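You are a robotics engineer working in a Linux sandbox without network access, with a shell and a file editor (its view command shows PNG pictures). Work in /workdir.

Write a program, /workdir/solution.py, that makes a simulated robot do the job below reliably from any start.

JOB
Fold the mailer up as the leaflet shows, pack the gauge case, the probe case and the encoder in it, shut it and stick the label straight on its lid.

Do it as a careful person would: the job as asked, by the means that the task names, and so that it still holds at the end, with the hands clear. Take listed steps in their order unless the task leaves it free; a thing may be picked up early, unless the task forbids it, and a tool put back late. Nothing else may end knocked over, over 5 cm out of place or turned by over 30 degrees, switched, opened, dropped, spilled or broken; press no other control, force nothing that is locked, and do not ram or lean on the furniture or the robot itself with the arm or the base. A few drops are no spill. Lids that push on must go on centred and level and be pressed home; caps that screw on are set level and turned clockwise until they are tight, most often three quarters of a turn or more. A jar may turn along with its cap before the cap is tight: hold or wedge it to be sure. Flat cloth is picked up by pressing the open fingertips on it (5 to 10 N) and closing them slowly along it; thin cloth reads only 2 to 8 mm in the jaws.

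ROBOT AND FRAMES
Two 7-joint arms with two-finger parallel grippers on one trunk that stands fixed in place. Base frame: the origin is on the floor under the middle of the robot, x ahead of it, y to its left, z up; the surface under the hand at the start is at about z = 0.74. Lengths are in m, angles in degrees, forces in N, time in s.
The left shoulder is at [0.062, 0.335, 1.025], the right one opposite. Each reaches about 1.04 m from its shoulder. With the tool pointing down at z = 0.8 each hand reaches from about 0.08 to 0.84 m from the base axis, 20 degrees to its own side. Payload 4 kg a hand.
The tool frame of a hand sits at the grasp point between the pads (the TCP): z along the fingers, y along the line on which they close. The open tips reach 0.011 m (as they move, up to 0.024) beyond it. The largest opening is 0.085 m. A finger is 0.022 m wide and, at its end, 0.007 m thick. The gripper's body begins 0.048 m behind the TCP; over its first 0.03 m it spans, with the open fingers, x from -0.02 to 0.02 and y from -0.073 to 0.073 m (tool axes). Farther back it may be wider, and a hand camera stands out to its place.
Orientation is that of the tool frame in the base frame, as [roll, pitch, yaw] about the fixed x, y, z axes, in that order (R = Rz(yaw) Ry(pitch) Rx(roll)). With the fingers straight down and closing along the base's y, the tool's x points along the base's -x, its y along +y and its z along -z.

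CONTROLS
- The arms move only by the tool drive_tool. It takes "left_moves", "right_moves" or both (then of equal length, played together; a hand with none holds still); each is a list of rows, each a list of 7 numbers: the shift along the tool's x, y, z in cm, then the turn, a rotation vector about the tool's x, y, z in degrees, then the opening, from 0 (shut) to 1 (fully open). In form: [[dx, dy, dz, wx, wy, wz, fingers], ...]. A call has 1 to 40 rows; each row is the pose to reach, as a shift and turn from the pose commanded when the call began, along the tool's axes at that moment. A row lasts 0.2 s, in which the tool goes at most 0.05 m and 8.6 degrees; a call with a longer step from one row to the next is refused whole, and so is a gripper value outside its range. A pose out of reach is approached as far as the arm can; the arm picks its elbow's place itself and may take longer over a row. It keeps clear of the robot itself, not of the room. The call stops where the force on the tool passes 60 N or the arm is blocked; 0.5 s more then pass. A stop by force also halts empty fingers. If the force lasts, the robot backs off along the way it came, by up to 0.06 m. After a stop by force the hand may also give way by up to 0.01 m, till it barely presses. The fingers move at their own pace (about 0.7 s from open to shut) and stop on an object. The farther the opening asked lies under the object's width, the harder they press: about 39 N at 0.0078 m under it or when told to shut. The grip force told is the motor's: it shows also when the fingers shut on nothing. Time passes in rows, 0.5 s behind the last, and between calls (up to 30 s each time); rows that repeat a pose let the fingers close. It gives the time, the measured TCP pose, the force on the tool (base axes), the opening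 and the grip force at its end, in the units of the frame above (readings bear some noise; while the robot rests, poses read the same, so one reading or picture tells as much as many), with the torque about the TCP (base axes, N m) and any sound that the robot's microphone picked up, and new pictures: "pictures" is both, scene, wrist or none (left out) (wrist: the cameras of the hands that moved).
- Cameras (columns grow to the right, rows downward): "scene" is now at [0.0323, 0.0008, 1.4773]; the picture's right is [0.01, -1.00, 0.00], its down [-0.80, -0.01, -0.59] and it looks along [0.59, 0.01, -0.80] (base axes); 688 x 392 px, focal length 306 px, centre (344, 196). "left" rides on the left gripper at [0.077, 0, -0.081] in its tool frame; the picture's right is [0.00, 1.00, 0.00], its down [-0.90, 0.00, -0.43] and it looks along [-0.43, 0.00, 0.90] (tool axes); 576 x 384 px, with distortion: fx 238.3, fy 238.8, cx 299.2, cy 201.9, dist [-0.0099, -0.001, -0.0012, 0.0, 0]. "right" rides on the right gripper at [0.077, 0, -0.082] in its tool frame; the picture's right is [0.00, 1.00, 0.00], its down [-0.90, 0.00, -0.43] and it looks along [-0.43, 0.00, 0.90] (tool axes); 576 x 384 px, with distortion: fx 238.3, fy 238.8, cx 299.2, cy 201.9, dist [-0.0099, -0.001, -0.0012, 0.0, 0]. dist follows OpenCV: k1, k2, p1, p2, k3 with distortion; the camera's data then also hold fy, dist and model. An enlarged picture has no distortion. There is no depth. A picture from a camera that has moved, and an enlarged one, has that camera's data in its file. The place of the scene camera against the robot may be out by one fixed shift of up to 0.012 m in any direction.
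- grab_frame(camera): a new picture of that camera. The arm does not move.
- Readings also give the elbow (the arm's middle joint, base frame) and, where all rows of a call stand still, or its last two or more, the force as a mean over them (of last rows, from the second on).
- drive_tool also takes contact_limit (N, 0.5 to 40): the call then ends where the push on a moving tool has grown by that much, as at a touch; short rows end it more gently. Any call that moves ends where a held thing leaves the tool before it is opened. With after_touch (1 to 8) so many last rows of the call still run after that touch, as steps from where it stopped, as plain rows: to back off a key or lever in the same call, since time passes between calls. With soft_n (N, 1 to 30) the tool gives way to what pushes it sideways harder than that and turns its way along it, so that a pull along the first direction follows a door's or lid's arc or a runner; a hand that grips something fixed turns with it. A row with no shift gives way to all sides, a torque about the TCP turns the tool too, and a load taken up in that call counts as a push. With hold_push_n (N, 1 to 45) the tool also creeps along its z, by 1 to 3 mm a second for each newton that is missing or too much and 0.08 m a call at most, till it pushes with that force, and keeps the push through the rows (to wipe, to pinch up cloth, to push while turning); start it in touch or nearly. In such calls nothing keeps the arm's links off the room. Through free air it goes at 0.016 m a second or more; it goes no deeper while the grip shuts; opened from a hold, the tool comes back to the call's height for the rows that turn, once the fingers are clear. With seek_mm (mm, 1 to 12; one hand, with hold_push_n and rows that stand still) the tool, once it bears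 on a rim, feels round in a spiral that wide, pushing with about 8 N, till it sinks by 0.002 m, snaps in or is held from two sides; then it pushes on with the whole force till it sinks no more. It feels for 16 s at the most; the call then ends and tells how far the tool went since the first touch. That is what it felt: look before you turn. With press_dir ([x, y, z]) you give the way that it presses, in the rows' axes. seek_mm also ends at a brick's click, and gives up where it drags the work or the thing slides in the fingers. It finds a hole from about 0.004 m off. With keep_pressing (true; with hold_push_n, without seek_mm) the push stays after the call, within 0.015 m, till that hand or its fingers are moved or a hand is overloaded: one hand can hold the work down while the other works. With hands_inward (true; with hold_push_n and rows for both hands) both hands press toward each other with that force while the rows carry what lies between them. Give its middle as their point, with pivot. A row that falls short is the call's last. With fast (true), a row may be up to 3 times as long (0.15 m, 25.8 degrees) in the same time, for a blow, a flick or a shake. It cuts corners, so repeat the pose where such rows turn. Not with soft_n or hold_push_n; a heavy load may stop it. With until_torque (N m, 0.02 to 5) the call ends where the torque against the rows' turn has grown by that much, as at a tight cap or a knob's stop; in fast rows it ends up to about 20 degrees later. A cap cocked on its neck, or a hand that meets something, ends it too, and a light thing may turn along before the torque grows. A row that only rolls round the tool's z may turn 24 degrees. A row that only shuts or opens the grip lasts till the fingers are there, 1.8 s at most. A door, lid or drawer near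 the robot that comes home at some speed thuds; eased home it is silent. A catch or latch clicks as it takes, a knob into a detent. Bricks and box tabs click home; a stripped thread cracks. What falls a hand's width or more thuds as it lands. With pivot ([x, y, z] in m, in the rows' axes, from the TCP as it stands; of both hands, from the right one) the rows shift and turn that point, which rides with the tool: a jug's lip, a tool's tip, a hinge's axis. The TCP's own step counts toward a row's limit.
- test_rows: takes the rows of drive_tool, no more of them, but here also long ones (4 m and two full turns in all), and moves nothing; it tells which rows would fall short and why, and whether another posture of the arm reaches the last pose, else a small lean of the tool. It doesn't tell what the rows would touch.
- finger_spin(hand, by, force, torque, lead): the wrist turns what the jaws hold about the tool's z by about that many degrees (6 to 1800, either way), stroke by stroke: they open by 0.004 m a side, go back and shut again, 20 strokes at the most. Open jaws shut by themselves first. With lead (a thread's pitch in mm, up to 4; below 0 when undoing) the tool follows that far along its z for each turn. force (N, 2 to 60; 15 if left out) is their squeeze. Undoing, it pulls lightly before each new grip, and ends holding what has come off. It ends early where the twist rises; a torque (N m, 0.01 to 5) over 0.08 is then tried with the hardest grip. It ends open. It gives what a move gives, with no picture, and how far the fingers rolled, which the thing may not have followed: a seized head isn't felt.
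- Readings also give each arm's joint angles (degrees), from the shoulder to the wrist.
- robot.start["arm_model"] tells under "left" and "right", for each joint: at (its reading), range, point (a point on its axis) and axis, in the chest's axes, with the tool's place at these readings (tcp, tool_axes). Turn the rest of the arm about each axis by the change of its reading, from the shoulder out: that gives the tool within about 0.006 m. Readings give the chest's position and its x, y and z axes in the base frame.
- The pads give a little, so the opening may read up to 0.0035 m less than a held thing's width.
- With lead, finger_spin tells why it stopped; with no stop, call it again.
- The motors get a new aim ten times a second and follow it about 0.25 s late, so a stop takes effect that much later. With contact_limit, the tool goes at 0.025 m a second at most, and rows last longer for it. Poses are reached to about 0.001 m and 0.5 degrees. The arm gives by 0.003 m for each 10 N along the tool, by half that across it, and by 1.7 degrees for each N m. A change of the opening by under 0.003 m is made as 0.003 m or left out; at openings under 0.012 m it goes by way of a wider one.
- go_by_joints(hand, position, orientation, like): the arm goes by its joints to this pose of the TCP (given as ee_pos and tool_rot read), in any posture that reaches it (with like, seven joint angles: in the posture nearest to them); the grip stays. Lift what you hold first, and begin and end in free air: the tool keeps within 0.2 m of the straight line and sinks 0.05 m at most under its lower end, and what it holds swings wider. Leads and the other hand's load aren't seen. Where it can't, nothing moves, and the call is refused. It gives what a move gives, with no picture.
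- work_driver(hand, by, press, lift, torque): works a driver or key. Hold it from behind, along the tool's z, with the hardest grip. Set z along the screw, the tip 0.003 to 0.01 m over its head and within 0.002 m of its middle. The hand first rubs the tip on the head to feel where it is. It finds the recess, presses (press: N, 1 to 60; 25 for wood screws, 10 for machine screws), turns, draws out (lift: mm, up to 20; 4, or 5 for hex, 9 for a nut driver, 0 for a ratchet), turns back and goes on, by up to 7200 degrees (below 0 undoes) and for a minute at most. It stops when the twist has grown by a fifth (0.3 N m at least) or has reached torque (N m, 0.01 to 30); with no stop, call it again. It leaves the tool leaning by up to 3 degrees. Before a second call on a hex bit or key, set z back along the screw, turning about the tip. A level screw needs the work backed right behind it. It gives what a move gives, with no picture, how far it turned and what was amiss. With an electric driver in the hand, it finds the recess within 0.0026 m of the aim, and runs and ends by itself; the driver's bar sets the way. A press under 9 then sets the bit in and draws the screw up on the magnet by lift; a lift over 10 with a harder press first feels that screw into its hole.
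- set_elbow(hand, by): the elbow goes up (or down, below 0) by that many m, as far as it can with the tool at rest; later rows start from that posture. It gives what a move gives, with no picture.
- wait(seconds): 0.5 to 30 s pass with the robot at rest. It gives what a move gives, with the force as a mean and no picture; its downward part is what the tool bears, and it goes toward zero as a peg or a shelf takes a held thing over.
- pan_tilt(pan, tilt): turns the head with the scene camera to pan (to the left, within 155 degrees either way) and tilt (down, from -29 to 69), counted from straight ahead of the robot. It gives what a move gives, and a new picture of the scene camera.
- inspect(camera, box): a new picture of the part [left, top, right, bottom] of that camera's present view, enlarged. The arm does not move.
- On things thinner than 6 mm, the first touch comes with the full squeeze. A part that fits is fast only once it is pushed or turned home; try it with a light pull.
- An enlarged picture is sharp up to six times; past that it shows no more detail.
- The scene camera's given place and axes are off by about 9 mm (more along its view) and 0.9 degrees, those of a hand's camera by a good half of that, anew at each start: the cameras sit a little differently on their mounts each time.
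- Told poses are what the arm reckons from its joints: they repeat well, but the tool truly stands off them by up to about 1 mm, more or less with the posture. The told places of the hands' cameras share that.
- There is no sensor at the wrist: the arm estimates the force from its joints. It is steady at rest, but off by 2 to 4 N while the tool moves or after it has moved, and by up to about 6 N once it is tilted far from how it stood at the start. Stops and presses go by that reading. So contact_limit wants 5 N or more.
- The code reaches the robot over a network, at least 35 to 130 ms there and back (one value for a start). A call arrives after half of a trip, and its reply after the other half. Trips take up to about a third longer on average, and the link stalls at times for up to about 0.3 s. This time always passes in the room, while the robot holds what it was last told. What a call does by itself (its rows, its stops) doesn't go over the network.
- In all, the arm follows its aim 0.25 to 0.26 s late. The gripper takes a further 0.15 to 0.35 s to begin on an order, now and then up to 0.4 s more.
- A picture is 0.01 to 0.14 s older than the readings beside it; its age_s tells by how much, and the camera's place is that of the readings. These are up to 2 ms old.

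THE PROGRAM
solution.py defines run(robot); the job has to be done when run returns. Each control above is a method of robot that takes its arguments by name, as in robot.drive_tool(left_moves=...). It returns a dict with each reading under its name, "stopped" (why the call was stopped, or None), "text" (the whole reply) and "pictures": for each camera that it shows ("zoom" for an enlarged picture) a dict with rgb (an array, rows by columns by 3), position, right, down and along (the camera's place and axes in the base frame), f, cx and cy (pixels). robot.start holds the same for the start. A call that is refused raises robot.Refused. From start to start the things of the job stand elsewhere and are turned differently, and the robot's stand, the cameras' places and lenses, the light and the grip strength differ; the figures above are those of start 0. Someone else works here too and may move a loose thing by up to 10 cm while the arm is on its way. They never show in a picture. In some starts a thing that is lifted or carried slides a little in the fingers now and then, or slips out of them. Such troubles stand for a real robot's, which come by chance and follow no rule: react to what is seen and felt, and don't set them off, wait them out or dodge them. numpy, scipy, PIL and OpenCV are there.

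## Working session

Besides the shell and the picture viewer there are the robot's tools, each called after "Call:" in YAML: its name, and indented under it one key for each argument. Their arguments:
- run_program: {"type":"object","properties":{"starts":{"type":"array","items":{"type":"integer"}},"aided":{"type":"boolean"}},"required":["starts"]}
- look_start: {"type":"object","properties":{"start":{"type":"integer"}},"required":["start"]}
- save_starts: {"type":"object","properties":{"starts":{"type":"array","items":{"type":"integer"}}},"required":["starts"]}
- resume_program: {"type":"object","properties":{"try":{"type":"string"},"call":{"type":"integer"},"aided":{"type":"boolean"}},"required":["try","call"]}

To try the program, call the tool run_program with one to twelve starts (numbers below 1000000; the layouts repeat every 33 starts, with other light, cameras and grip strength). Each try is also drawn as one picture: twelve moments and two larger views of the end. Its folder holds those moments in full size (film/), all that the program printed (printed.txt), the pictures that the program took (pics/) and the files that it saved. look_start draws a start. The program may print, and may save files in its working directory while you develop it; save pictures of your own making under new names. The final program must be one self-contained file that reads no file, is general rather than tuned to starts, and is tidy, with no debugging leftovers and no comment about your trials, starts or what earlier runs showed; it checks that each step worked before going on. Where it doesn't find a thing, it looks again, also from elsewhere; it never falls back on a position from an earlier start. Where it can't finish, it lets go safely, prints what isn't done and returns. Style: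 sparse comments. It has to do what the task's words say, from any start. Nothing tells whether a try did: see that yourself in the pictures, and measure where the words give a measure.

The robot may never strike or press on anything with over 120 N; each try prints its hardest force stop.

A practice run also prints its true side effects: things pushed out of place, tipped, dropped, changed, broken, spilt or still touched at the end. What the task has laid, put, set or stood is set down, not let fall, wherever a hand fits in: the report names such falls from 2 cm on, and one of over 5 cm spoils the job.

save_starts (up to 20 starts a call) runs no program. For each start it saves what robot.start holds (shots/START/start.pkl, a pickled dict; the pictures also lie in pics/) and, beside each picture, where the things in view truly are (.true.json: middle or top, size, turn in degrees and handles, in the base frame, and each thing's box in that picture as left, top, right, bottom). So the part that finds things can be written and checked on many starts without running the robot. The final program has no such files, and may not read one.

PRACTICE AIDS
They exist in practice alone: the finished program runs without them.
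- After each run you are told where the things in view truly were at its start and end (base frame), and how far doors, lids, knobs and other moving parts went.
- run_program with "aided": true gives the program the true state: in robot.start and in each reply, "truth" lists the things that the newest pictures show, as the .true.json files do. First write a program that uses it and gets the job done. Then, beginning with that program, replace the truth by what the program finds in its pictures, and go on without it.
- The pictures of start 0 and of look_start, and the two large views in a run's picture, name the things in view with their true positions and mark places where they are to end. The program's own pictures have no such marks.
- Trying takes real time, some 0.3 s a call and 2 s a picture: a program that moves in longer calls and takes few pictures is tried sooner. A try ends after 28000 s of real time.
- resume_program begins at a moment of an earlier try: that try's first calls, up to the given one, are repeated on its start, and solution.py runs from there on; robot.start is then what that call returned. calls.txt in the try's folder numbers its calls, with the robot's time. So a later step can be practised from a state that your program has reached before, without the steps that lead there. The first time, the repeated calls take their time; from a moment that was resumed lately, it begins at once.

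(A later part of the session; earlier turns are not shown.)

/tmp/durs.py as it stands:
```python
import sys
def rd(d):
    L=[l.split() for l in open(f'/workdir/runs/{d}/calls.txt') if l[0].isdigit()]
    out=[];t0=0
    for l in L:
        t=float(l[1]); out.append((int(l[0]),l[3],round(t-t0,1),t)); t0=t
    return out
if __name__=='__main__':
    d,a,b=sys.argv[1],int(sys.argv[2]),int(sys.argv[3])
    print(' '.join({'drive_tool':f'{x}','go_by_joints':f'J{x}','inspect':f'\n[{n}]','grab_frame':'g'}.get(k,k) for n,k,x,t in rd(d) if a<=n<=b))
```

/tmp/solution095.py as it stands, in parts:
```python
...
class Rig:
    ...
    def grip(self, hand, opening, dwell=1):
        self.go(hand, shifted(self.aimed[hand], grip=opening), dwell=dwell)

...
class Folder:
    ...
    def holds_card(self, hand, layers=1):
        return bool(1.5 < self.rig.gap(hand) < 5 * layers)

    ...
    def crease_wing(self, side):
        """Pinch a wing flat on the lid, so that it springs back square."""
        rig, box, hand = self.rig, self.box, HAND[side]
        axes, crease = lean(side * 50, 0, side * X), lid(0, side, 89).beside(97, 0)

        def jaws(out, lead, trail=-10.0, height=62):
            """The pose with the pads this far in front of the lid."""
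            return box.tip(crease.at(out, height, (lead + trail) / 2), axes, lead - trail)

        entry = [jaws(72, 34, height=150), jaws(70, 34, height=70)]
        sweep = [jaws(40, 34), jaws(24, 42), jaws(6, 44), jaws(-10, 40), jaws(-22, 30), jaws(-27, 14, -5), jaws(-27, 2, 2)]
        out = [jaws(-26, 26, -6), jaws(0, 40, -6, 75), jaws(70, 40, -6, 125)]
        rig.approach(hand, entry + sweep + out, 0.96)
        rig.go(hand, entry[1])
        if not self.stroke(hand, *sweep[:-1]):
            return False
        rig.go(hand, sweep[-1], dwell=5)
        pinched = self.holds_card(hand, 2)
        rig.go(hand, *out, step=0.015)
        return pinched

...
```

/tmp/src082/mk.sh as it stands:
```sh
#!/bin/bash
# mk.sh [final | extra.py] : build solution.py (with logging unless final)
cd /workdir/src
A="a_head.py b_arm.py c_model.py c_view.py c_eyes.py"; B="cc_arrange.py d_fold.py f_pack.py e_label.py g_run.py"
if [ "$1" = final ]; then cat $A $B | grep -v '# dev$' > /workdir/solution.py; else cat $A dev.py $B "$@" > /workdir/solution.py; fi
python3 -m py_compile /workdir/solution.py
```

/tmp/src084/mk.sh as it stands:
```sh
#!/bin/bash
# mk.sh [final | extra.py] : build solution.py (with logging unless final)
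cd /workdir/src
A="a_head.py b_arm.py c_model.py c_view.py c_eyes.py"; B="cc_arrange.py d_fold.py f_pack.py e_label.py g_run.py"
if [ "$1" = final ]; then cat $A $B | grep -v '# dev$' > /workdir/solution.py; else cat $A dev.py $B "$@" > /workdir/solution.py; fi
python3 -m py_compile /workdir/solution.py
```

```bash
cd /workdir; python3 /tmp/durs.py 082_start214 60 460; cat src/e_label.py
```

```text
0.7 3.0 1.6 2.3 
[64] 
[65] 3.7 1.4 0.7 0.9 4.1 1.7 3.4 
[73] 
[74] 2.6 J4.3 2.6 3.0 1.4 0.8 0.8 0.8 0.8 4.3 1.6 2.5 3.5 
[88] 
[89] 3.1 3.4 1.4 0.8 0.8 0.9 0.7 2.6 1.6 2.7 3.1 
[101] 
[102] 2.1 J5.3 2.4 1.6 1.2 1.8 0.8 
[110] 6.4 1.4 1.2 4.0 1.6 
[116] 4.3 J7.4 3.2 2.6 3.7 2.3 1.7 1.0 2.2 2.4 1.3 1.8 
[129] 3.8 J7.3 2.8 1.6 1.2 0.8 
[136] 3.2 J6.6 3.1 5.7 5.7 1.3 1.2 1.0 6.6 1.0 1.2 
[148] 2.0 1.6 1.2 0.8 
[153] 2.7 J7.5 3.9 5.0 1.2 0.8 0.8 3.2 
[162] 3.5 J13.8 2.2 1.8 3.8 3.2 
[169] 2.1 2.0 5.3 3.2 
[174] 1.2 1.5 4.2 1.6 1.8 0.8 
[181] 2.2 1.7 3.8 2.6 
[186] 3.0 1.8 4.6 2.5 
[191] 2.8 2.6 3.1 J8.5 2.2 4.4 4.5 
[199] 3.0 J11.3 2.2 1.4 1.2 3.6 1.6 
[207] 2.5 J13.4 2.2 1.3 9.1 4.2 1.0 1.8 1.4 1.0 0.7 0.8 3.2 1.0 1.8 1.4 1.0 1.2 1.8 1.4 
[228] 1.7 1.6 2.7 J14.1 2.8 1.6 1.2 0.8 
[237] 3.4 J11.2 2.3 1.4 1.2 3.6 2.1 
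[245] 2.7 J10.6 2.0 1.3 8.7 4.1 1.2 0.8 1.0 1.0 1.0 1.2 1.8 1.0 0.7 3.3 1.0 1.8 1.4 0.7 1.2 2.2 1.4 
[269] 4.0 3.0 3.4 3.5 1.0 
[275] 3.2 J13.2 1.6 1.1 4.7 1.8 2.3 
[283] 1.2 1.7 1.7 J11.6 2.8 1.6 1.2 0.8 
[292] 3.6 J9.8 2.6 2.2 3.3 2.8 1.8 
[300] 2.5 J9.5 1.6 1.2 4.7 1.7 2.4 
[308] 2.3 J3.9 1.6 2.4 4.6 2.9 1.2 
[316] 2.4 J6.3 2.6 5.5 1.8 
[322] 1.2 1.7 3.5 3.1 
[327] 
[328] 
[329] 4.5 1.4 0.8 0.8 4.2 1.6 2.8 
[337] 
[338] 3.6 2.5 2.1 5.0 g 
[344] 4.6 2.8 1.8 1.2 3.9 4.1 set_elbow 
[352] 
[353] 
[354] 
[355] 4.5 2.4 2.1 4.3 g 
[361] 4.7 2.9 2.6 1.2 4.7 4.1 
[368] 
[369] 
[370] 
[371] 3.3 2.5 2.1 5.1 g 
[377] 4.4 2.3 1.6 1.2 3.8 3.9 set_elbow 
[385] 
[386] 3.0 J12.4 2.7 9.8 1.8 1.7 
[393] 3.4 5.6 g 
[397] 
[398] 4.1 g 
[401] 4.9 J13.8 2.0 3.0 3.0 2.4 5.0 3.3 
[410] 3.1 2.4 g 
[414] 1.0 1.3 g 
[418] 1.5 3.0 0.8 1.8 0.8 1.8 0.8 1.8 0.8 0.8 2.2 0.7 1.8 2.1 1.6 2.0 0.7 0.8 1.8 0.8 0.8 2.8 0.8 0.8 1.8 0.8 0.8 1.1 3.4 3.0 
[449] 3.0 g 
[452] 3.5


class Labeller:
    """Peels the label off its feeder by the front right corner and sticks it on the lid."""

    THIRD = 100 / 3
    ON_FEEDER, ON_LID = 75 * Z, 76 * Z

    def __init__(self, rig, eyes):
        self.rig, self.eyes = rig, eyes
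        self.skew, self.camera, self.laying_bend = 0, 1, 45

    @property
    def goal(self):
        """The label's place on the lid, as the leaflet shows it."""
        return self.eyes.box.moved(20, 0, 0)

    def pinch(self, frame, middle, bend, roll=0, gap=0.0, back=0, clear=0):
        """The pose that holds the corner bent up, its fold line placed as for a label with this middle."""
        along = np.array([-sin(self.skew), cos(self.skew), 0])
        tip = np.array([5.5 + 11 * cos(self.skew), -10.5 - 11 * sin(self.skew), gap / 2 - clear]) - back * along
        R = turn(Y, -roll) @ turn(X, -bend)
        return frame.tip(middle + (X - Y) * self.THIRD / 2 + R @ tip, R @ aim(along, self.camera * np.cross(along, Z)), gap)

    def peeling(self, label, bend):
        wide = min(85, 9 + (23 * sin(bend) + 6) / cos(bend))

        def scoop(risen, **options):
            lag = np.array([0, cos(bend) - cos(risen), sin(risen) - sin(bend)]) * self.THIRD
            return self.pinch(label, self.ON_FEEDER + lag, bend, gap=wide, **options)

        entry = [scoop(0, back=60, clear=7), scoop(0, clear=7)]
        take = [*(scoop(risen) for risen in np.linspace(0, bend, 6)),
                *(self.pinch(label, self.ON_FEEDER, bend, gap=gap) for gap in np.arange(0, wide - 4, 8)[::-1])]
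        peel = [self.pinch(label, self.ON_FEEDER + (0, y, z), bend, roll) for y, z, roll in
                ((0, 1, 10), (0, 3, 20), (1, 12, 20), (5, 30, 15), (5, 60, 5), (0, 110, 0))]
        return entry, take, peel

    def sink(self, place, slope, above=0, **options):
        """The pose in which the label slopes down to the lid, with its far edge where it is to stay."""
        middle = self.ON_LID + 2 * self.THIRD * np.array([0, 1 - cos(slope), sin(slope)]) + above * Z
        return self.pinch(place, middle, self.laying_bend, **options)

    def laying(self):
        return [self.sink(self.goal, 45, 30), self.sink(self.goal, 45), self.sink(self.goal, 0)]

    def transfer(self, lifted):
        return [lifted, *(self.rig.raised('right', pose, 0.97) for pose in (lifted, self.sink(self.goal, 45)))]

    def choose_grip(self, label):
        """Settle how to hold the corner; returns its bend and the way on to the lid, if one posture serves for both."""
        chain, options = self.rig.chain['right'], []
        for self.skew, self.camera in ((0, 1), (0, -1), (30, 1), (30, -1)):
            for self.laying_bend in (45, 52, 60):
                laying = chain.best(self.laying())[0]
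                if laying < 1.5:
                    break
            for bend in (45, 58, 70):
                entry, take, peel = self.peeling(label, bend)
                taking, onward = [*entry, take[-1], peel[1], peel[-1]], self.transfer(peel[-1]) + self.laying()
                awkward, grip = (bend - 45) / 15 + self.skew / 30, (self.skew, self.camera, self.laying_bend)
                options += [(chain.best(taking + onward)[0] + awkward, grip, bend, onward),
                            (max(chain.best(taking)[0], laying) + awkward + 3, grip, bend, [])]
        _, (self.skew, self.camera, self.laying_bend), bend, onward = min(options, key=lambda option: option[0])
        TRACE(self.rig, 'right', (round(_, 1), self.skew, self.camera, bend, self.laying_bend, len(onward)))  # dev
        return bend, onward

    def peel(self, label):
        rig = self.rig
        print('label', tof('label') and off(tof('label'), label))  # dev
        bend, onward = self.choose_grip(label)
        entry, take, peel = self.peeling(label, bend)
        rig.approach('right', entry + take + peel + onward, 0.92)
        if rig.go('right', entry[1], step=0.015, contact_limit=14):
            return rig.go('right', entry[0])
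        lab(rig, 'in', label)  # dev
        rig.go('right', *take[:6], step=0.005)
        rig.go('right', *take[6:], dwell=4)
        lab(rig, 'shut', label)  # dev
        rig.go('right', *peel, step=0.008, swing=4)
        lab(rig, 'peeled', label)  # dev

    def lay(self):
        """Lower the label onto the lid and true it up; returns the place that the hand works to, or None if it came empty."""
        rig, eyes = self.rig, self.eyes
        eyes.track()
        place = self.goal
        rig.approach('right', self.laying(), 0.97)
        rig.go('right', self.sink(place, 45, 5), *(self.sink(place, slope) for slope in (45, 36, 27, 18)), step=0.006)
        seen = eyes.label_on_lid(self.goal, 18)
        print('  sloping', seen and off(self.goal, seen), SHARES[-1:], inframe(self.goal, 'label'), off(place, self.goal))  # dev
        if seen is None:
            return None
        for _ in range(3):
            if seen is None or seen.near(self.goal, 2.5, 1):
                break
            place = self.goal.moved(*seen.local(place.origin)[:2], wrap(place.yaw - seen.yaw))
            rig.go('right', self.sink(place, 18), step=0.003, swing=2)
            seen = eyes.label_on_lid(self.goal, 18)
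            print('  sloping', seen and off(self.goal, seen), SHARES[-1:], inframe(self.goal, 'label'))  # dev
        rig.go('right', self.sink(place, 9), self.sink(place, 1), step=0.006)
        return place

    def rub_down(self, spots):
        rig, axes = self.rig, lean(-22, 0, -X)
        for x, y in spots:
            touch = self.goal.tip(self.ON_LID + (self.THIRD * x + 10, self.THIRD * y, 4), axes)
            rig.go('left', shifted(rig.aimed['left'], 0.018 * Z), shifted(touch, 0.012 * Z), touch, step=0.012)
            rig.press('left', 10, 0.014)

    def stick(self, place):
        rig = self.rig
        lab(rig, 'laid', self.goal)  # dev
        self.rub_down([(0, 1), (-1, 1), (-1, 0), (-1, -1), (0, 0)])
        rig.go('right', *(self.sink(place, 1, gap=gap) for gap in (6, 12, 18)), dwell=3)
        rig.go('right', self.sink(place, 1, gap=18, back=35), step=0.005)
        aside = shifted(self.sink(place, 1, gap=18, back=60), place.axes @ (0.15, 0, 0.06))
        rig.go('right', rig.chain['right'].within_reach(aside))
        self.rub_down([(1, 1), (1, 0), (0, -1), (1, -1)])
        rig.go('left', shifted(rig.aimed['left'], 0.02 * Z), step=0.008)
        rig.stand_clear()
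        self.eyes.track()
        seen = self.eyes.label_on_lid(self.goal)
        print('  stuck', seen and off(self.goal, seen), SHARES[-1:], inframe(box_from_truth(LAST['r']) or self.goal, 'label'))  # dev
        rig.stand_clear()
        if seen is None or not seen.near(self.goal, 15, 5):
            raise Failed('the label does not lie straight in its place')

    def apply(self):
        for _ in range(4):
            self.peel(self.eyes.label_closely())
            if place := self.lay():
                return self.stick(place)
            print('RETRY label')  # dev
            self.rig.stand_clear()
        raise Failed('the label could not be peeled off')
```

```bash
cd /workdir/src; python3 - <<'E'
import sys; sys.path.insert(0,'/tmp'); from sub import sub
sub('d_fold.py','''        pinched = self.holds_card(hand, 2)
''','''        pinched = self.holds_card(hand, 2)
        rig.grip(hand, 14 / 85, 3)
''')
E
./mk.sh final; cd ..; cp solution.py /tmp/solution101.py; diff /tmp/solution095.py solution.py; python3 /tmp/unused.py; awk 'length>130' solution.py
```

```text
8a9
> from copy import copy
565a567,573
>     def readings(self):
>         """The same view with its colours read more and less strictly, since the light changes how they look."""
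>         for gain in (1, 0.85, 1.17, 1.45):
>             view = copy(self)
>             view.colour = {name: gain * amount for name, amount in self.colour.items()}
>             yield view
> 
708,711c716,720
<     for hull, middle in view.patches((view.colour[thing.colour] > 1) & allowed, thing.HEIGHT / 2, 0.5 * area, 2.4 * area):
<         place = match(view, view.filled([hull]), thing.solid(), [Frame(*middle, yaw) for yaw in range(0, 180, 5)], 12)
<         options.append(settle(view, thing.solid(), place, thing.colour))
<     return best_of(options, 0.45)
---
>     for read in view.readings():
>         for hull, middle in view.patches((read.colour[thing.colour] > 1) & allowed, thing.HEIGHT / 2, 0.5 * area, 2.4 * area):
>             place = match(view, view.filled([hull]), thing.solid(), [Frame(*middle, yaw) for yaw in range(0, 180, 5)], 12)
>             options.append(settle(read, thing.solid(), place, thing.colour))
>     return best_of(options, 0.5)
717,722c726,733
<     for feeder, behind in view.patches((view.colour['dark'] > 1) & (view.colour['brown'] < 0.7), 45, 110, 420):
<         for hull, middle in view.patches((view.colour['white'] > 1) & (view.filled([feeder]) > 0), 75, 55, 125):
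<             yaw = heading(behind - middle) - 90
<             place = match(view, view.filled([hull]), LABEL, [Frame(*middle, yaw + turned) for turned in range(-45, 45, 3)], 16)
<             options.append(settle(view, LABEL, place, 'white'))
<     return best_of(options, 0.45)
---
>     for read in view.readings():
>         for feeder, behind in view.patches((read.colour['dark'] > 1) & (view.colour['brown'] < 0.7), 45, 110, 420):
>             for hull, middle in view.patches((view.colour['white'] > 1) & (view.filled([feeder]) > 0), 75, 55, 125):
>                 places = [Frame(*middle, heading(behind - middle) + turned) for turned in range(-135, -45, 3)]
>                 options.append(settle(view, LABEL, match(view, view.filled([hull]), LABEL, places, 16), 'white'))
>         if found := best_of(options, 0.4):
>             return found
>     return None
857c868
<         return best_of([settle(view, thing.solid(height), place, thing.colour)], 0.5)
---
>         return best_of([settle(read, thing.solid(height), place, thing.colour) for read in view.readings()], 0.5)
1331a1343
>         rig.grip(hand, 14 / 85, 3)
```

Call:
run_program:
  starts: [353,354,355,356,357,361,362,377,381]

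```text
start 353: the program ran to its end; ended at 1012 s after 431 calls; force stops 0; side effects: none; picture: runs/101_start353/film.png
truly, at the start (base frame, m): mailer middle [0.56, -0.033, 0.741], turned -92.0 degrees; gauge case middle [0.51, 0.298, 0.748], turned -99.0 degrees; mailer inside top [0.564, -0.033, 0.743], turned -92.0 degrees; probe case middle [0.723, 0.348, 0.748], turned 97.0 degrees; encoder middle [0.618, 0.445, 0.748], turned -15.0 degrees; label middle [0.768, -0.375, 0.815], turned -51.0 degrees; mailer right outer wall middle [0.555, -0.179, 0.741], turned to 0.0 degrees (shut 90.0, open 0.0); mailer right wall top middle [0.554, -0.22, 0.741], turned to 0.0 degrees (shut 90.0, open 0.0); mailer right front ear middle [0.453, -0.164, 0.741], turned to -0.0 degrees (shut 90.0, open 0.0); mailer right inner wall middle [0.553, -0.26, 0.741], turned to 0.0 degrees (shut 90.0, open 0.0); mailer right back ear middle [0.658, -0.171, 0.741], turned to 0.0 degrees (shut 90.0, open 0.0); mailer front wall middle [0.456, -0.029, 0.741], turned to 0.0 degrees (shut 90.0, open 0.0); mailer back wall middle [0.664, -0.036, 0.741], turned to -0.0 degrees (shut 90.0, open 0.0); mailer right lid wing middle [0.763, -0.165, 0.741], turned to 0.0 degrees (shut 90.0, open 0.0); mailer left front ear middle [0.462, 0.106, 0.741], turned to -0.0 degrees (shut 90.0, open 0.0); mailer lid middle [0.766, -0.039, 0.741], turned to -0.0 degrees (shut 90.0, open 0.0)
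truly, at the end (base frame, m): label middle [0.493, 0.011, 0.816], turned -92.0 degrees; mailer left wall top middle [0.499, 0.139, 0.817], turned to 89.4 degrees (shut 90.0, open 0.0); mailer left outer wall middle [0.499, 0.142, 0.779], turned to 89.6 degrees (shut 90.0, open 0.0); mailer left inner wall middle [0.499, 0.135, 0.78], turned to 90.1 degrees (shut 90.0, open 0.0); mailer right wall top middle [0.494, -0.071, 0.817], turned to 89.8 degrees (shut 90.0, open 0.0); mailer right outer wall middle [0.494, -0.075, 0.779], turned to 89.6 degrees (shut 90.0, open 0.0); mailer lid middle [0.497, 0.034, 0.814], turned to 91.2 degrees (shut 90.0, open 0.0); mailer right inner wall middle [0.494, -0.068, 0.78], turned to 89.7 degrees (shut 90.0, open 0.0)
truly, parts that move: mailer right outer wall turns from 90 (shut) to 0 (open) degrees: 0 at the start, 0 to 90.3 on the way, 89.6 at the end; mailer right wall top turns from 90 (shut) to 0 (open) degrees: 0 at the start, 0 to 92.6 on the way, 89.8 at the end; mailer right front ear turns from 90 (shut) to 0 (open) degrees: -0 at the start, -77.7 to 167 on the way, 89.6 at the end; mailer right inner wall turns from 90 (shut) to 0 (open) degrees: 0 at the start, 0 to 122.3 on the way, 89.7 at the end; mailer right back ear turns from 90 (shut) to 0 (open) degrees: 0 at the start, -78.8 to 165.6 on the way, 89.6 at the end; mailer front wall turns from 90 (shut) to 0 (open) degrees: 0 at the start, -1.3 to 161.5 on the way, 89.4 at the end; mailer back wall turns from 90 (shut) to 0 (open) degrees: -0 at the start, -0 to 162 on the way, 90.9 at the end; mailer right lid wing turns from 90 (shut) to 0 (open) degrees: 0 at the start, 0 to 172 on the way, 93.3 at the end
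The mailer is folded, packed, shut and labelled.

start 354: the program ran to its end; ended at 1026 s after 452 calls; force stops 0; side effects: none; picture: runs/101_start354/film.png
truly, at the start (base frame, m): mailer middle [0.526, 0.107, 0.741], turned -61.0 degrees; gauge case middle [0.536, 0.553, 0.748], turned 28.0 degrees; mailer inside top [0.53, 0.109, 0.743], turned -61.0 degrees; probe case middle [0.412, 0.487, 0.748], turned -127.0 degrees; encoder middle [0.557, 0.397, 0.748], turned 43.0 degrees; label middle [0.594, -0.327, 0.815], turned -72.0 degrees; mailer right front ear middle [0.5, -0.061, 0.741], turned to -0.0 degrees (shut 90.0, open 0.0); mailer front wall middle [0.435, 0.058, 0.741], turned to 0.0 degrees (shut 90.0, open 0.0); mailer right outer wall middle [0.596, -0.021, 0.741], turned to -0.0 degrees (shut 90.0, open 0.0); mailer right wall top middle [0.615, -0.057, 0.741], turned to 0.0 degrees (shut 90.0, open 0.0); mailer right inner wall middle [0.635, -0.092, 0.741], turned to 0.0 degrees (shut 90.0, open 0.0); mailer left front ear middle [0.371, 0.177, 0.741], turned to -0.0 degrees (shut 90.0, open 0.0); mailer left inner wall middle [0.417, 0.307, 0.741], turned to 0.0 degrees (shut 90.0, open 0.0); mailer right back ear middle [0.681, 0.038, 0.741], turned to 0.0 degrees (shut 90.0, open 0.0); mailer back wall middle [0.618, 0.157, 0.741], turned to -0.0 degrees (shut 90.0, open 0.0); mailer left back ear middle [0.552, 0.275, 0.741], turned to 0.0 degrees (shut 90.0, open 0.0)
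truly, at the end (base frame, m): label middle [0.437, 0.044, 0.816], turned -90.0 degrees; mailer left wall top middle [0.441, 0.171, 0.817], turned to 89.6 degrees (shut 90.0, open 0.0); mailer left inner wall middle [0.441, 0.167, 0.78], turned to 89.8 degrees (shut 90.0, open 0.0); label feeder middle [0.626, -0.317, 0.777], turned -72.0 degrees; mailer lid middle [0.442, 0.065, 0.814], turned to 91.0 degrees (shut 90.0, open 0.0); mailer right wall top middle [0.443, -0.04, 0.817], turned to 89.0 degrees (shut 90.0, open 0.0); mailer front wall middle [0.375, 0.065, 0.779], turned to 89.3 degrees (shut 90.0, open 0.0); mailer tuck flap middle [0.378, 0.065, 0.778], turned to 88.6 degrees (shut 90.0, open 0.0); mailer back wall middle [0.508, 0.066, 0.779], turned to 91.0 degrees (shut 90.0, open 0.0)
truly, parts that move: mailer right front ear turns from 90 (shut) to 0 (open) degrees: -0 at the start, -77.2 to 168.3 on the way, 89.6 at the end; mailer front wall turns from 90 (shut) to 0 (open) degrees: 0 at the start, -0.2 to 161.3 on the way, 89.3 at the end; mailer right outer wall turns from 90 (shut) to 0 (open) degrees: -0 at the start, -0 to 90.3 on the way, 89.6 at the end; mailer right wall top turns from 90 (shut) to 0 (open) degrees: 0 at the start, 0 to 91.4 on the way, 89 at the end; mailer right inner wall turns from 90 (shut) to 0 (open) degrees: 0 at the start, -0.1 to 123.5 on the way, 90.5 at the end; mailer left front ear turns from 90 (shut) to 0 (open) degrees: -0 at the start, -77.2 to 171.5 on the way, 89.6 at the end; mailer left inner wall turns from 90 (shut) to 0 (open) degrees: 0 at the start, -0.1 to 124.2 on the way, 89.8 at the end; mailer right back ear turns from 90 (shut) to 0 (open) degrees: 0 at the start, -78.6 to 164.4 on the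 way, 89.6 at the end
The mailer is folded, packed, shut and labelled.

start 355: the program ran to its end; ended at 972 s after 403 calls; force stops 0; side effects: none; picture: runs/101_start355/film.png
truly, at the start (base frame, m): mailer middle [0.419, 0.034, 0.741], turned -93.0 degrees; gauge case middle [0.54, 0.445, 0.748], turned -125.0 degrees; mailer inside top [0.423, 0.034, 0.743], turned -93.0 degrees; probe case middle [0.59, 0.287, 0.748], turned -57.0 degrees; encoder middle [0.396, 0.383, 0.748], turned -167.0 degrees; label middle [0.678, -0.322, 0.815], turned -112.0 degrees; mailer right outer wall middle [0.412, -0.112, 0.741], turned to -0.0 degrees (shut 90.0, open 0.0); mailer right back ear middle [0.515, -0.106, 0.741], turned to 0.0 degrees (shut 90.0, open 0.0); mailer right wall top middle [0.41, -0.153, 0.741], turned to 0.0 degrees (shut 90.0, open 0.0); mailer back wall middle [0.523, 0.029, 0.741], turned to -0.0 degrees (shut 90.0, open 0.0); mailer right inner wall middle [0.408, -0.193, 0.741], turned to 0.0 degrees (shut 90.0, open 0.0); mailer right front ear middle [0.31, -0.096, 0.741], turned to -0.0 degrees (shut 90.0, open 0.0); mailer right lid wing middle [0.62, -0.101, 0.741], turned to 0.0 degrees (shut 90.0, open 0.0); mailer front wall middle [0.315, 0.039, 0.741], turned to 0.0 degrees (shut 90.0, open 0.0); mailer lid middle [0.625, 0.025, 0.741], turned to -0.0 degrees (shut 90.0, open 0.0); mailer left back ear middle [0.528, 0.164, 0.741], turned to 0.0 degrees (shut 90.0, open 0.0)
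truly, at the end (base frame, m): label middle [0.403, 0.015, 0.816], turned -92.0 degrees; mailer left wall top middle [0.408, 0.14, 0.817], turned to 90.0 degrees (shut 90.0, open 0.0); mailer left inner wall middle [0.407, 0.136, 0.78], turned to 89.5 degrees (shut 90.0, open 0.0); mailer right wall top middle [0.399, -0.07, 0.817], turned to 90.0 degrees (shut 90.0, open 0.0); mailer right outer wall middle [0.399, -0.073, 0.779], turned to 89.6 degrees (shut 90.0, open 0.0); mailer lid middle [0.404, 0.035, 0.814], turned to 91.2 degrees (shut 90.0, open 0.0); mailer right lid wing middle [0.401, -0.061, 0.786], turned to 92.5 degrees (shut 90.0, open 0.0); mailer right inner wall middle [0.4, -0.066, 0.78], turned to 89.5 degrees (shut 90.0, open 0.0); label feeder middle [0.709, -0.334, 0.777], turned -112.0 degrees
truly, parts that move: mailer right outer wall turns from 90 (shut) to 0 (open) degrees: -0 at the start, -0 to 90.3 on the way, 89.6 at the end; mailer right back ear turns from 90 (shut) to 0 (open) degrees: 0 at the start, -78.8 to 165.3 on the way, 89.6 at the end; mailer right wall top turns from 90 (shut) to 0 (open) degrees: 0 at the start, 0 to 92.5 on the way, 90 at the end; mailer back wall turns from 90 (shut) to 0 (open) degrees: -0 at the start, -0 to 162 on the way, 90.8 at the end; mailer right inner wall turns from 90 (shut) to 0 (open) degrees: 0 at the start, -0.1 to 122.4 on the way, 89.5 at the end; mailer right front ear turns from 90 (shut) to 0 (open) degrees: -0 at the start, -77.1 to 167.7 on the way, 89.6 at the end; mailer right lid wing turns from 90 (shut) to 0 (open) degrees: 0 at the start, -0.2 to 172 on the way, 92.5 at the end; mailer front wall turns from 90 (shut) to 0 (open) degrees: 0 at the start, -1 to 161.3 on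 the way, 89.4 at the end
The mailer is folded, packed, shut and labelled.

start 356: the program ran to its end; ended at 1061 s after 453 calls; force stops 0; side effects: none; picture: runs/101_start356/film.png
truly, at the start (base frame, m): mailer middle [0.528, -0.026, 0.741], turned -60.0 degrees; gauge case middle [0.62, 0.348, 0.748], turned -56.0 degrees; mailer inside top [0.532, -0.024, 0.743], turned -60.0 degrees; probe case middle [0.737, 0.286, 0.748], turned -44.0 degrees; encoder middle [0.892, 0.35, 0.748], turned -66.0 degrees; label middle [0.519, -0.357, 0.815], turned -113.0 degrees; mailer right front ear middle [0.506, -0.194, 0.741], turned to -0.0 degrees (shut 90.0, open 0.0); mailer right outer wall middle [0.601, -0.153, 0.741], turned to 0.0 degrees (shut 90.0, open 0.0); mailer right wall top middle [0.621, -0.188, 0.741], turned to 0.0 degrees (shut 90.0, open 0.0); mailer front wall middle [0.438, -0.078, 0.741], turned to 0.0 degrees (shut 90.0, open 0.0); mailer right inner wall middle [0.641, -0.223, 0.741], turned to 0.0 degrees (shut 90.0, open 0.0); label feeder middle [0.549, -0.37, 0.777], turned -113.0 degrees; mailer right back ear middle [0.684, -0.092, 0.741], turned to 0.0 degrees (shut 90.0, open 0.0); mailer back wall middle [0.619, 0.026, 0.741], turned to -0.0 degrees (shut 90.0, open 0.0); mailer left inner wall middle [0.415, 0.171, 0.741], turned to 0.0 degrees (shut 90.0, open 0.0); mailer left wall top middle [0.435, 0.136, 0.741], turned to 0.0 degrees (shut 90.0, open 0.0)
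truly, at the end (base frame, m): label middle [0.478, 0.05, 0.816], turned -92.0 degrees; mailer left wall top middle [0.485, 0.18, 0.817], turned to 89.8 degrees (shut 90.0, open 0.0); label feeder middle [0.549, -0.37, 0.777], turned -113.0 degrees; mailer left outer wall middle [0.485, 0.183, 0.779], turned to 89.6 degrees (shut 90.0, open 0.0); mailer left inner wall middle [0.485, 0.176, 0.78], turned to 89.6 degrees (shut 90.0, open 0.0); mailer lid middle [0.483, 0.074, 0.814], turned to 91.1 degrees (shut 90.0, open 0.0); mailer front wall middle [0.415, 0.076, 0.779], turned to 89.4 degrees (shut 90.0, open 0.0); mailer tuck flap middle [0.418, 0.076, 0.778], turned to 88.6 degrees (shut 90.0, open 0.0); mailer right wall top middle [0.48, -0.031, 0.816], turned to 90.5 degrees (shut 90.0, open 0.0); mailer back wall middle [0.548, 0.073, 0.779], turned to 90.9 degrees (shut 90.0, open 0.0)
truly, parts that move: mailer right front ear turns from 90 (shut) to 0 (open) degrees: -0 at the start, -77.5 to 168.1 on the way, 89.6 at the end; mailer right outer wall turns from 90 (shut) to 0 (open) degrees: 0 at the start, 0 to 90.3 on the way, 89.6 at the end; mailer right wall top turns from 90 (shut) to 0 (open) degrees: 0 at the start, 0 to 92.8 on the way, 90.5 at the end; mailer front wall turns from 90 (shut) to 0 (open) degrees: 0 at the start, -0.8 to 161.4 on the way, 89.4 at the end; mailer right inner wall turns from 90 (shut) to 0 (open) degrees: 0 at the start, -0.1 to 122 on the way, 89 at the end; mailer right back ear turns from 90 (shut) to 0 (open) degrees: 0 at the start, -78.9 to 167.6 on the way, 89.6 at the end; mailer back wall turns from 90 (shut) to 0 (open) degrees: -0 at the start, -0 to 162.1 on the way, 90.9 at the end; mailer left inner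 wall turns from 90 (shut) to 0 (open) degrees: 0 at the start, -0.1 to 123.4 on the way, 89.6 at the end
The mailer is folded, packed, shut and labelled.

start 357: the program ran to its end; ended at 1073 s after 430 calls; force stops 0; side effects: none; picture: runs/101_start357/film.png
truly, at the start (base frame, m): mailer middle [0.504, 0.092, 0.741], turned -63.0 degrees; gauge case middle [0.487, 0.428, 0.748], turned 165.0 degrees; mailer inside top [0.508, 0.093, 0.743], turned -63.0 degrees; probe case middle [0.68, 0.437, 0.748], turned -93.0 degrees; encoder middle [0.87, 0.326, 0.748], turned -20.0 degrees; label middle [0.766, -0.232, 0.815], turned -54.0 degrees; mailer front wall middle [0.411, 0.045, 0.741], turned to 0.0 degrees (shut 90.0, open 0.0); mailer right front ear middle [0.473, -0.075, 0.741], turned to -0.0 degrees (shut 90.0, open 0.0); mailer left front ear middle [0.352, 0.166, 0.741], turned to -0.0 degrees (shut 90.0, open 0.0); mailer right outer wall middle [0.57, -0.039, 0.741], turned to -0.0 degrees (shut 90.0, open 0.0); mailer right wall top middle [0.588, -0.075, 0.741], turned to 0.0 degrees (shut 90.0, open 0.0); mailer left inner wall middle [0.402, 0.295, 0.741], turned to 0.0 degrees (shut 90.0, open 0.0); mailer left wall top middle [0.42, 0.259, 0.741], turned to 0.0 degrees (shut 90.0, open 0.0); mailer left outer wall middle [0.439, 0.222, 0.741], turned to -0.0 degrees (shut 90.0, open 0.0); mailer right inner wall middle [0.606, -0.111, 0.741], turned to 0.0 degrees (shut 90.0, open 0.0); mailer left back ear middle [0.535, 0.258, 0.741], turned to 0.0 degrees (shut 90.0, open 0.0)
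truly, at the end (base frame, m): label middle [0.489, 0.026, 0.816], turned -91.0 degrees; mailer left wall top middle [0.491, 0.15, 0.817], turned to 89.7 degrees (shut 90.0, open 0.0); mailer left inner wall middle [0.49, 0.146, 0.78], turned to 89.8 degrees (shut 90.0, open 0.0); mailer right wall top middle [0.483, -0.061, 0.817], turned to 89.8 degrees (shut 90.0, open 0.0); mailer lid middle [0.487, 0.045, 0.814], turned to 90.9 degrees (shut 90.0, open 0.0); mailer right outer wall middle [0.483, -0.064, 0.779], turned to 89.6 degrees (shut 90.0, open 0.0); mailer right inner wall middle [0.484, -0.057, 0.78], turned to 89.7 degrees (shut 90.0, open 0.0); mailer front wall middle [0.42, 0.047, 0.779], turned to 89.4 degrees (shut 90.0, open 0.0); mailer tuck flap middle [0.423, 0.047, 0.778], turned to 88.7 degrees (shut 90.0, open 0.0)
truly, parts that move: mailer front wall turns from 90 (shut) to 0 (open) degrees: 0 at the start, -0.6 to 161.7 on the way, 89.4 at the end; mailer right front ear turns from 90 (shut) to 0 (open) degrees: -0 at the start, -78.5 to 171.2 on the way, 89.6 at the end; mailer left front ear turns from 90 (shut) to 0 (open) degrees: -0 at the start, -78.5 to 171.2 on the way, 89.6 at the end; mailer right outer wall turns from 90 (shut) to 0 (open) degrees: -0 at the start, -0 to 90.4 on the way, 89.6 at the end; mailer right wall top turns from 90 (shut) to 0 (open) degrees: 0 at the start, 0 to 92.4 on the way, 89.8 at the end; mailer left inner wall turns from 90 (shut) to 0 (open) degrees: 0 at the start, -0.1 to 123.7 on the way, 89.8 at the end; mailer left wall top turns from 90 (shut) to 0 (open) degrees: 0 at the start, 0 to 92.2 on the way, 89.7 at the end; mailer left outer wall turns from 90 (shut) to 0 (open) degrees: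 -0 at the start, -0 to 90.4 on the way, 89.6 at the end
The mailer is folded, packed, shut and labelled.

start 361: the program ran to its end; ended at 1032 s after 431 calls; force stops 0; side effects: none; picture: runs/101_start361/film.png
truly, at the start (base frame, m): mailer middle [0.464, 0.039, 0.741], turned -65.0 degrees; gauge case middle [0.594, 0.473, 0.748], turned 115.0 degrees; mailer inside top [0.468, 0.041, 0.743], turned -65.0 degrees; probe case middle [0.489, 0.355, 0.748], turned -16.0 degrees; encoder middle [0.672, 0.344, 0.748], turned -23.0 degrees; label middle [0.659, -0.355, 0.815], turned -121.0 degrees; mailer right front ear middle [0.429, -0.127, 0.741], turned to -0.0 degrees (shut 90.0, open 0.0); mailer right outer wall middle [0.526, -0.093, 0.741], turned to 0.0 degrees (shut 90.0, open 0.0); mailer right wall top middle [0.544, -0.13, 0.741], turned to 0.0 degrees (shut 90.0, open 0.0); mailer front wall middle [0.37, -0.005, 0.741], turned to 0.0 degrees (shut 90.0, open 0.0); mailer right inner wall middle [0.561, -0.167, 0.741], turned to 0.0 degrees (shut 90.0, open 0.0); mailer right back ear middle [0.615, -0.04, 0.741], turned to 0.0 degrees (shut 90.0, open 0.0); mailer left inner wall middle [0.368, 0.245, 0.741], turned to 0.0 degrees (shut 90.0, open 0.0); mailer left lid wing middle [0.599, 0.24, 0.741], turned to 0.0 degrees (shut 90.0, open 0.0); mailer back wall middle [0.559, 0.083, 0.741], turned to -0.0 degrees (shut 90.0, open 0.0); mailer left back ear middle [0.5, 0.205, 0.741], turned to 0.0 degrees (shut 90.0, open 0.0)
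truly, at the end (base frame, m): label middle [0.449, 0.011, 0.816], turned -88.0 degrees; mailer left wall top middle [0.45, 0.138, 0.817], turned to 88.6 degrees (shut 90.0, open 0.0); mailer left outer wall middle [0.449, 0.141, 0.779], turned to 89.6 degrees (shut 90.0, open 0.0); mailer left inner wall middle [0.45, 0.134, 0.78], turned to 90.9 degrees (shut 90.0, open 0.0); mailer right wall top middle [0.455, -0.072, 0.817], turned to 87.7 degrees (shut 90.0, open 0.0); label feeder middle [0.688, -0.372, 0.777], turned -121.0 degrees; mailer right outer wall middle [0.455, -0.076, 0.779], turned to 89.6 degrees (shut 90.0, open 0.0); mailer right inner wall middle [0.455, -0.068, 0.78], turned to 91.7 degrees (shut 90.0, open 0.0); mailer lid middle [0.452, 0.033, 0.814], turned to 91.1 degrees (shut 90.0, open 0.0)
truly, parts that move: mailer right front ear turns from 90 (shut) to 0 (open) degrees: -0 at the start, -77.2 to 170.8 on the way, 89.6 at the end; mailer right outer wall turns from 90 (shut) to 0 (open) degrees: 0 at the start, 0 to 90.3 on the way, 89.6 at the end; mailer right wall top turns from 90 (shut) to 0 (open) degrees: 0 at the start, 0 to 91.2 on the way, 87.7 at the end; mailer front wall turns from 90 (shut) to 0 (open) degrees: 0 at the start, 0 to 161.3 on the way, 89.3 at the end; mailer right inner wall turns from 90 (shut) to 0 (open) degrees: 0 at the start, -0.1 to 121.3 on the way, 91.7 at the end; mailer right back ear turns from 90 (shut) to 0 (open) degrees: 0 at the start, -78.8 to 165.5 on the way, 89.6 at the end; mailer left inner wall turns from 90 (shut) to 0 (open) degrees: 0 at the start, -0.1 to 122.9 on the way, 90.9 at the end; mailer left lid wing turns from 90 (shut) to 0 (open) degrees: 0 at the start, 0 to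 172 on the way, 92.2 at the end
The mailer is folded, packed, shut and labelled.

start 362: the program ran to its end; ended at 1007 s after 449 calls; force stops 0; side effects: none; picture: runs/101_start362/film.png
truly, at the start (base frame, m): mailer middle [0.581, 0.047, 0.741], turned -114.0 degrees; gauge case middle [0.716, 0.373, 0.748], turned 18.0 degrees; mailer inside top [0.585, 0.045, 0.743], turned -114.0 degrees; probe case middle [0.863, 0.303, 0.748], turned -125.0 degrees; encoder middle [0.576, 0.334, 0.748], turned -179.0 degrees; label middle [0.557, -0.31, 0.815], turned -76.0 degrees; mailer right outer wall middle [0.521, -0.086, 0.741], turned to 0.0 degrees (shut 90.0, open 0.0); mailer right wall top middle [0.504, -0.124, 0.741], turned to 0.0 degrees (shut 90.0, open 0.0); mailer right back ear middle [0.619, -0.119, 0.741], turned to 0.0 degrees (shut 90.0, open 0.0); mailer right inner wall middle [0.488, -0.16, 0.741], turned to 0.0 degrees (shut 90.0, open 0.0); mailer right front ear middle [0.432, -0.034, 0.741], turned to -0.0 degrees (shut 90.0, open 0.0); mailer left front ear middle [0.543, 0.212, 0.741], turned to -0.0 degrees (shut 90.0, open 0.0); mailer back wall middle [0.676, 0.004, 0.741], turned to -0.0 degrees (shut 90.0, open 0.0); mailer left inner wall middle [0.675, 0.254, 0.741], turned to 0.0 degrees (shut 90.0, open 0.0); mailer front wall middle [0.487, 0.089, 0.741], turned to 0.0 degrees (shut 90.0, open 0.0); label feeder middle [0.589, -0.302, 0.777], turned -76.0 degrees
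truly, at the end (base frame, m): label middle [0.447, 0.072, 0.816], turned -92.0 degrees; mailer left wall top middle [0.455, 0.197, 0.817], turned to 90.2 degrees (shut 90.0, open 0.0); mailer left inner wall middle [0.455, 0.193, 0.779], turned to 89.2 degrees (shut 90.0, open 0.0); label feeder middle [0.589, -0.302, 0.777], turned -76.0 degrees; mailer lid middle [0.452, 0.092, 0.814], turned to 91.0 degrees (shut 90.0, open 0.0); mailer front wall middle [0.385, 0.094, 0.779], turned to 89.3 degrees (shut 90.0, open 0.0); mailer tuck flap middle [0.388, 0.094, 0.778], turned to 88.6 degrees (shut 90.0, open 0.0); mailer back wall middle [0.518, 0.09, 0.779], turned to 91.0 degrees (shut 90.0, open 0.0); mailer right wall top middle [0.449, -0.013, 0.817], turned to 88.8 degrees (shut 90.0, open 0.0)
truly, parts that move: mailer right outer wall turns from 90 (shut) to 0 (open) degrees: 0 at the start, 0 to 90.4 on the way, 89.6 at the end; mailer right wall top turns from 90 (shut) to 0 (open) degrees: 0 at the start, 0 to 91.5 on the way, 88.8 at the end; mailer right back ear turns from 90 (shut) to 0 (open) degrees: 0 at the start, -78.8 to 165 on the way, 89.6 at the end; mailer right inner wall turns from 90 (shut) to 0 (open) degrees: 0 at the start, -0.1 to 123.4 on the way, 90.6 at the end; mailer right front ear turns from 90 (shut) to 0 (open) degrees: -0 at the start, -78.8 to 170.7 on the way, 89.6 at the end; mailer left front ear turns from 90 (shut) to 0 (open) degrees: -0 at the start, -78.8 to 170.5 on the way, 89.6 at the end; mailer back wall turns from 90 (shut) to 0 (open) degrees: -0 at the start, -0 to 162.2 on the way, 91 at the end; mailer left inner wall turns from 90 (shut) to 0 (open) degrees: 0 at the start, 0 to 123.7 on the way, 89.2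 at the end
The mailer is folded, packed, shut and labelled.

start 377: the program ran to its end; ended at 1045 s after 448 calls; force stops 0; side effects: none; picture: runs/101_start377/film.png
truly, at the start (base frame, m): mailer middle [0.543, -0.089, 0.741], turned -104.0 degrees; gauge case middle [0.598, 0.266, 0.748], turned 98.0 degrees; mailer inside top [0.547, -0.09, 0.743], turned -104.0 degrees; probe case middle [0.492, 0.224, 0.748], turned 57.0 degrees; encoder middle [0.547, 0.369, 0.748], turned 132.0 degrees; label middle [0.632, -0.484, 0.815], turned -116.0 degrees; mailer right outer wall middle [0.509, -0.23, 0.741], turned to -0.0 degrees (shut 90.0, open 0.0); mailer right wall top middle [0.499, -0.27, 0.741], turned to 0.0 degrees (shut 90.0, open 0.0); mailer left inner wall middle [0.597, 0.132, 0.741], turned to 0.0 degrees (shut 90.0, open 0.0); mailer right front ear middle [0.411, -0.195, 0.741], turned to -0.0 degrees (shut 90.0, open 0.0); mailer right inner wall middle [0.489, -0.309, 0.741], turned to 0.0 degrees (shut 90.0, open 0.0); mailer right back ear middle [0.611, -0.244, 0.741], turned to 0.0 degrees (shut 90.0, open 0.0); mailer left front ear middle [0.476, 0.067, 0.741], turned to -0.0 degrees (shut 90.0, open 0.0); mailer left wall top middle [0.588, 0.093, 0.741], turned to 0.0 degrees (shut 90.0, open 0.0); mailer front wall middle [0.442, -0.064, 0.741], turned to 0.0 degrees (shut 90.0, open 0.0); mailer left outer wall middle [0.578, 0.053, 0.741], turned to -0.0 degrees (shut 90.0, open 0.0)
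truly, at the end (base frame, m): label middle [0.494, 0.017, 0.816], turned -90.0 degrees; mailer left wall top middle [0.496, 0.143, 0.817], turned to 90.0 degrees (shut 90.0, open 0.0); mailer left inner wall middle [0.497, 0.139, 0.78], turned to 89.5 degrees (shut 90.0, open 0.0); mailer right wall top middle [0.499, -0.068, 0.816], turned to 90.6 degrees (shut 90.0, open 0.0); label feeder middle [0.662, -0.498, 0.777], turned -116.0 degrees; mailer lid middle [0.498, 0.037, 0.814], turned to 91.0 degrees (shut 90.0, open 0.0); mailer right outer wall middle [0.499, -0.071, 0.779], turned to 89.6 degrees (shut 90.0, open 0.0); mailer right inner wall middle [0.499, -0.064, 0.779], turned to 88.8 degrees (shut 90.0, open 0.0)
truly, parts that move: mailer right outer wall turns from 90 (shut) to 0 (open) degrees: -0 at the start, -0 to 90.3 on the way, 89.6 at the end; mailer right wall top turns from 90 (shut) to 0 (open) degrees: 0 at the start, 0 to 93 on the way, 90.6 at the end; mailer left inner wall turns from 90 (shut) to 0 (open) degrees: 0 at the start, -0.1 to 122 on the way, 89.5 at the end; mailer right front ear turns from 90 (shut) to 0 (open) degrees: -0 at the start, -78.5 to 169.3 on the way, 89.6 at the end; mailer right inner wall turns from 90 (shut) to 0 (open) degrees: 0 at the start, -0.1 to 121.5 on the way, 88.8 at the end; mailer right back ear turns from 90 (shut) to 0 (open) degrees: 0 at the start, -78.8 to 165.9 on the way, 89.6 at the end; mailer left front ear turns from 90 (shut) to 0 (open) degrees: -0 at the start, -78.5 to 172 on the way, 89.6 at the end; mailer left wall top turns from 90 (shut) to 0 (open) degrees: 0 at the start, 0 to 92.2 on the way, 90 at the end
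The mailer is folded, packed, shut and labelled.

start 381: the program ran to its end; ended at 1009 s after 430 calls; force stops 0; side effects: none; picture: runs/101_start381/film.png
truly, at the start (base frame, m): mailer middle [0.609, -0.11, 0.741], turned -86.0 degrees; gauge case middle [0.696, 0.348, 0.748], turned 99.0 degrees; mailer inside top [0.613, -0.11, 0.743], turned -86.0 degrees; probe case middle [0.756, 0.447, 0.748], turned -8.0 degrees; encoder middle [0.745, 0.176, 0.748], turned 91.0 degrees; label middle [0.735, -0.347, 0.815], turned -114.0 degrees; mailer front wall middle [0.506, -0.117, 0.741], turned to 0.0 degrees (shut 90.0, open 0.0); mailer right front ear middle [0.516, -0.252, 0.741], turned to -0.0 degrees (shut 90.0, open 0.0); mailer right outer wall middle [0.619, -0.256, 0.741], turned to 0.0 degrees (shut 90.0, open 0.0); mailer right wall top middle [0.622, -0.297, 0.741], turned to 0.0 degrees (shut 90.0, open 0.0); mailer right inner wall middle [0.625, -0.337, 0.741], turned to 0.0 degrees (shut 90.0, open 0.0); mailer left front ear middle [0.497, 0.017, 0.741], turned to -0.0 degrees (shut 90.0, open 0.0); mailer back wall middle [0.713, -0.103, 0.741], turned to -0.0 degrees (shut 90.0, open 0.0); mailer right back ear middle [0.721, -0.238, 0.741], turned to 0.0 degrees (shut 90.0, open 0.0); mailer left outer wall middle [0.599, 0.035, 0.741], turned to 0.0 degrees (shut 90.0, open 0.0); mailer left inner wall middle [0.593, 0.116, 0.741], turned to 0.0 degrees (shut 90.0, open 0.0)
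truly, at the end (base frame, m): label middle [0.488, 0.014, 0.816], turned -91.0 degrees; mailer left wall top middle [0.492, 0.14, 0.817], turned to 90.3 degrees (shut 90.0, open 0.0); mailer left inner wall middle [0.492, 0.136, 0.779], turned to 89.2 degrees (shut 90.0, open 0.0); mailer right wall top middle [0.489, -0.071, 0.816], turned to 92.4 degrees (shut 90.0, open 0.0); mailer right outer wall middle [0.489, -0.074, 0.779], turned to 89.7 degrees (shut 90.0, open 0.0); mailer lid middle [0.491, 0.035, 0.814], turned to 91.2 degrees (shut 90.0, open 0.0); mailer right inner wall middle [0.489, -0.067, 0.779], turned to 87.1 degrees (shut 90.0, open 0.0)
truly, parts that move: mailer front wall turns from 90 (shut) to 0 (open) degrees: 0 at the start, -0.9 to 161.2 on the way, 89.4 at the end; mailer right front ear turns from 90 (shut) to 0 (open) degrees: -0 at the start, -76.9 to 169.1 on the way, 89.6 at the end; mailer right outer wall turns from 90 (shut) to 0 (open) degrees: 0 at the start, 0 to 90.3 on the way, 89.7 at the end; mailer right wall top turns from 90 (shut) to 0 (open) degrees: 0 at the start, 0 to 93.9 on the way, 92.4 at the end; mailer right inner wall turns from 90 (shut) to 0 (open) degrees: 0 at the start, 0 to 105.8 on the way, 87.1 at the end; mailer left front ear turns from 90 (shut) to 0 (open) degrees: -0 at the start, -76.9 to 169.8 on the way, 89.6 at the end; mailer back wall turns from 90 (shut) to 0 (open) degrees: -0 at the start, -0 to 162.2 on the way, 90.9 at the end; mailer right back ear turns from 90 (shut) to 0 (open) degrees: 0 at the start, -78.9 to 165.4 on the way, 89.6 at the end
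The mailer is folded, packed, shut and labelled.
```

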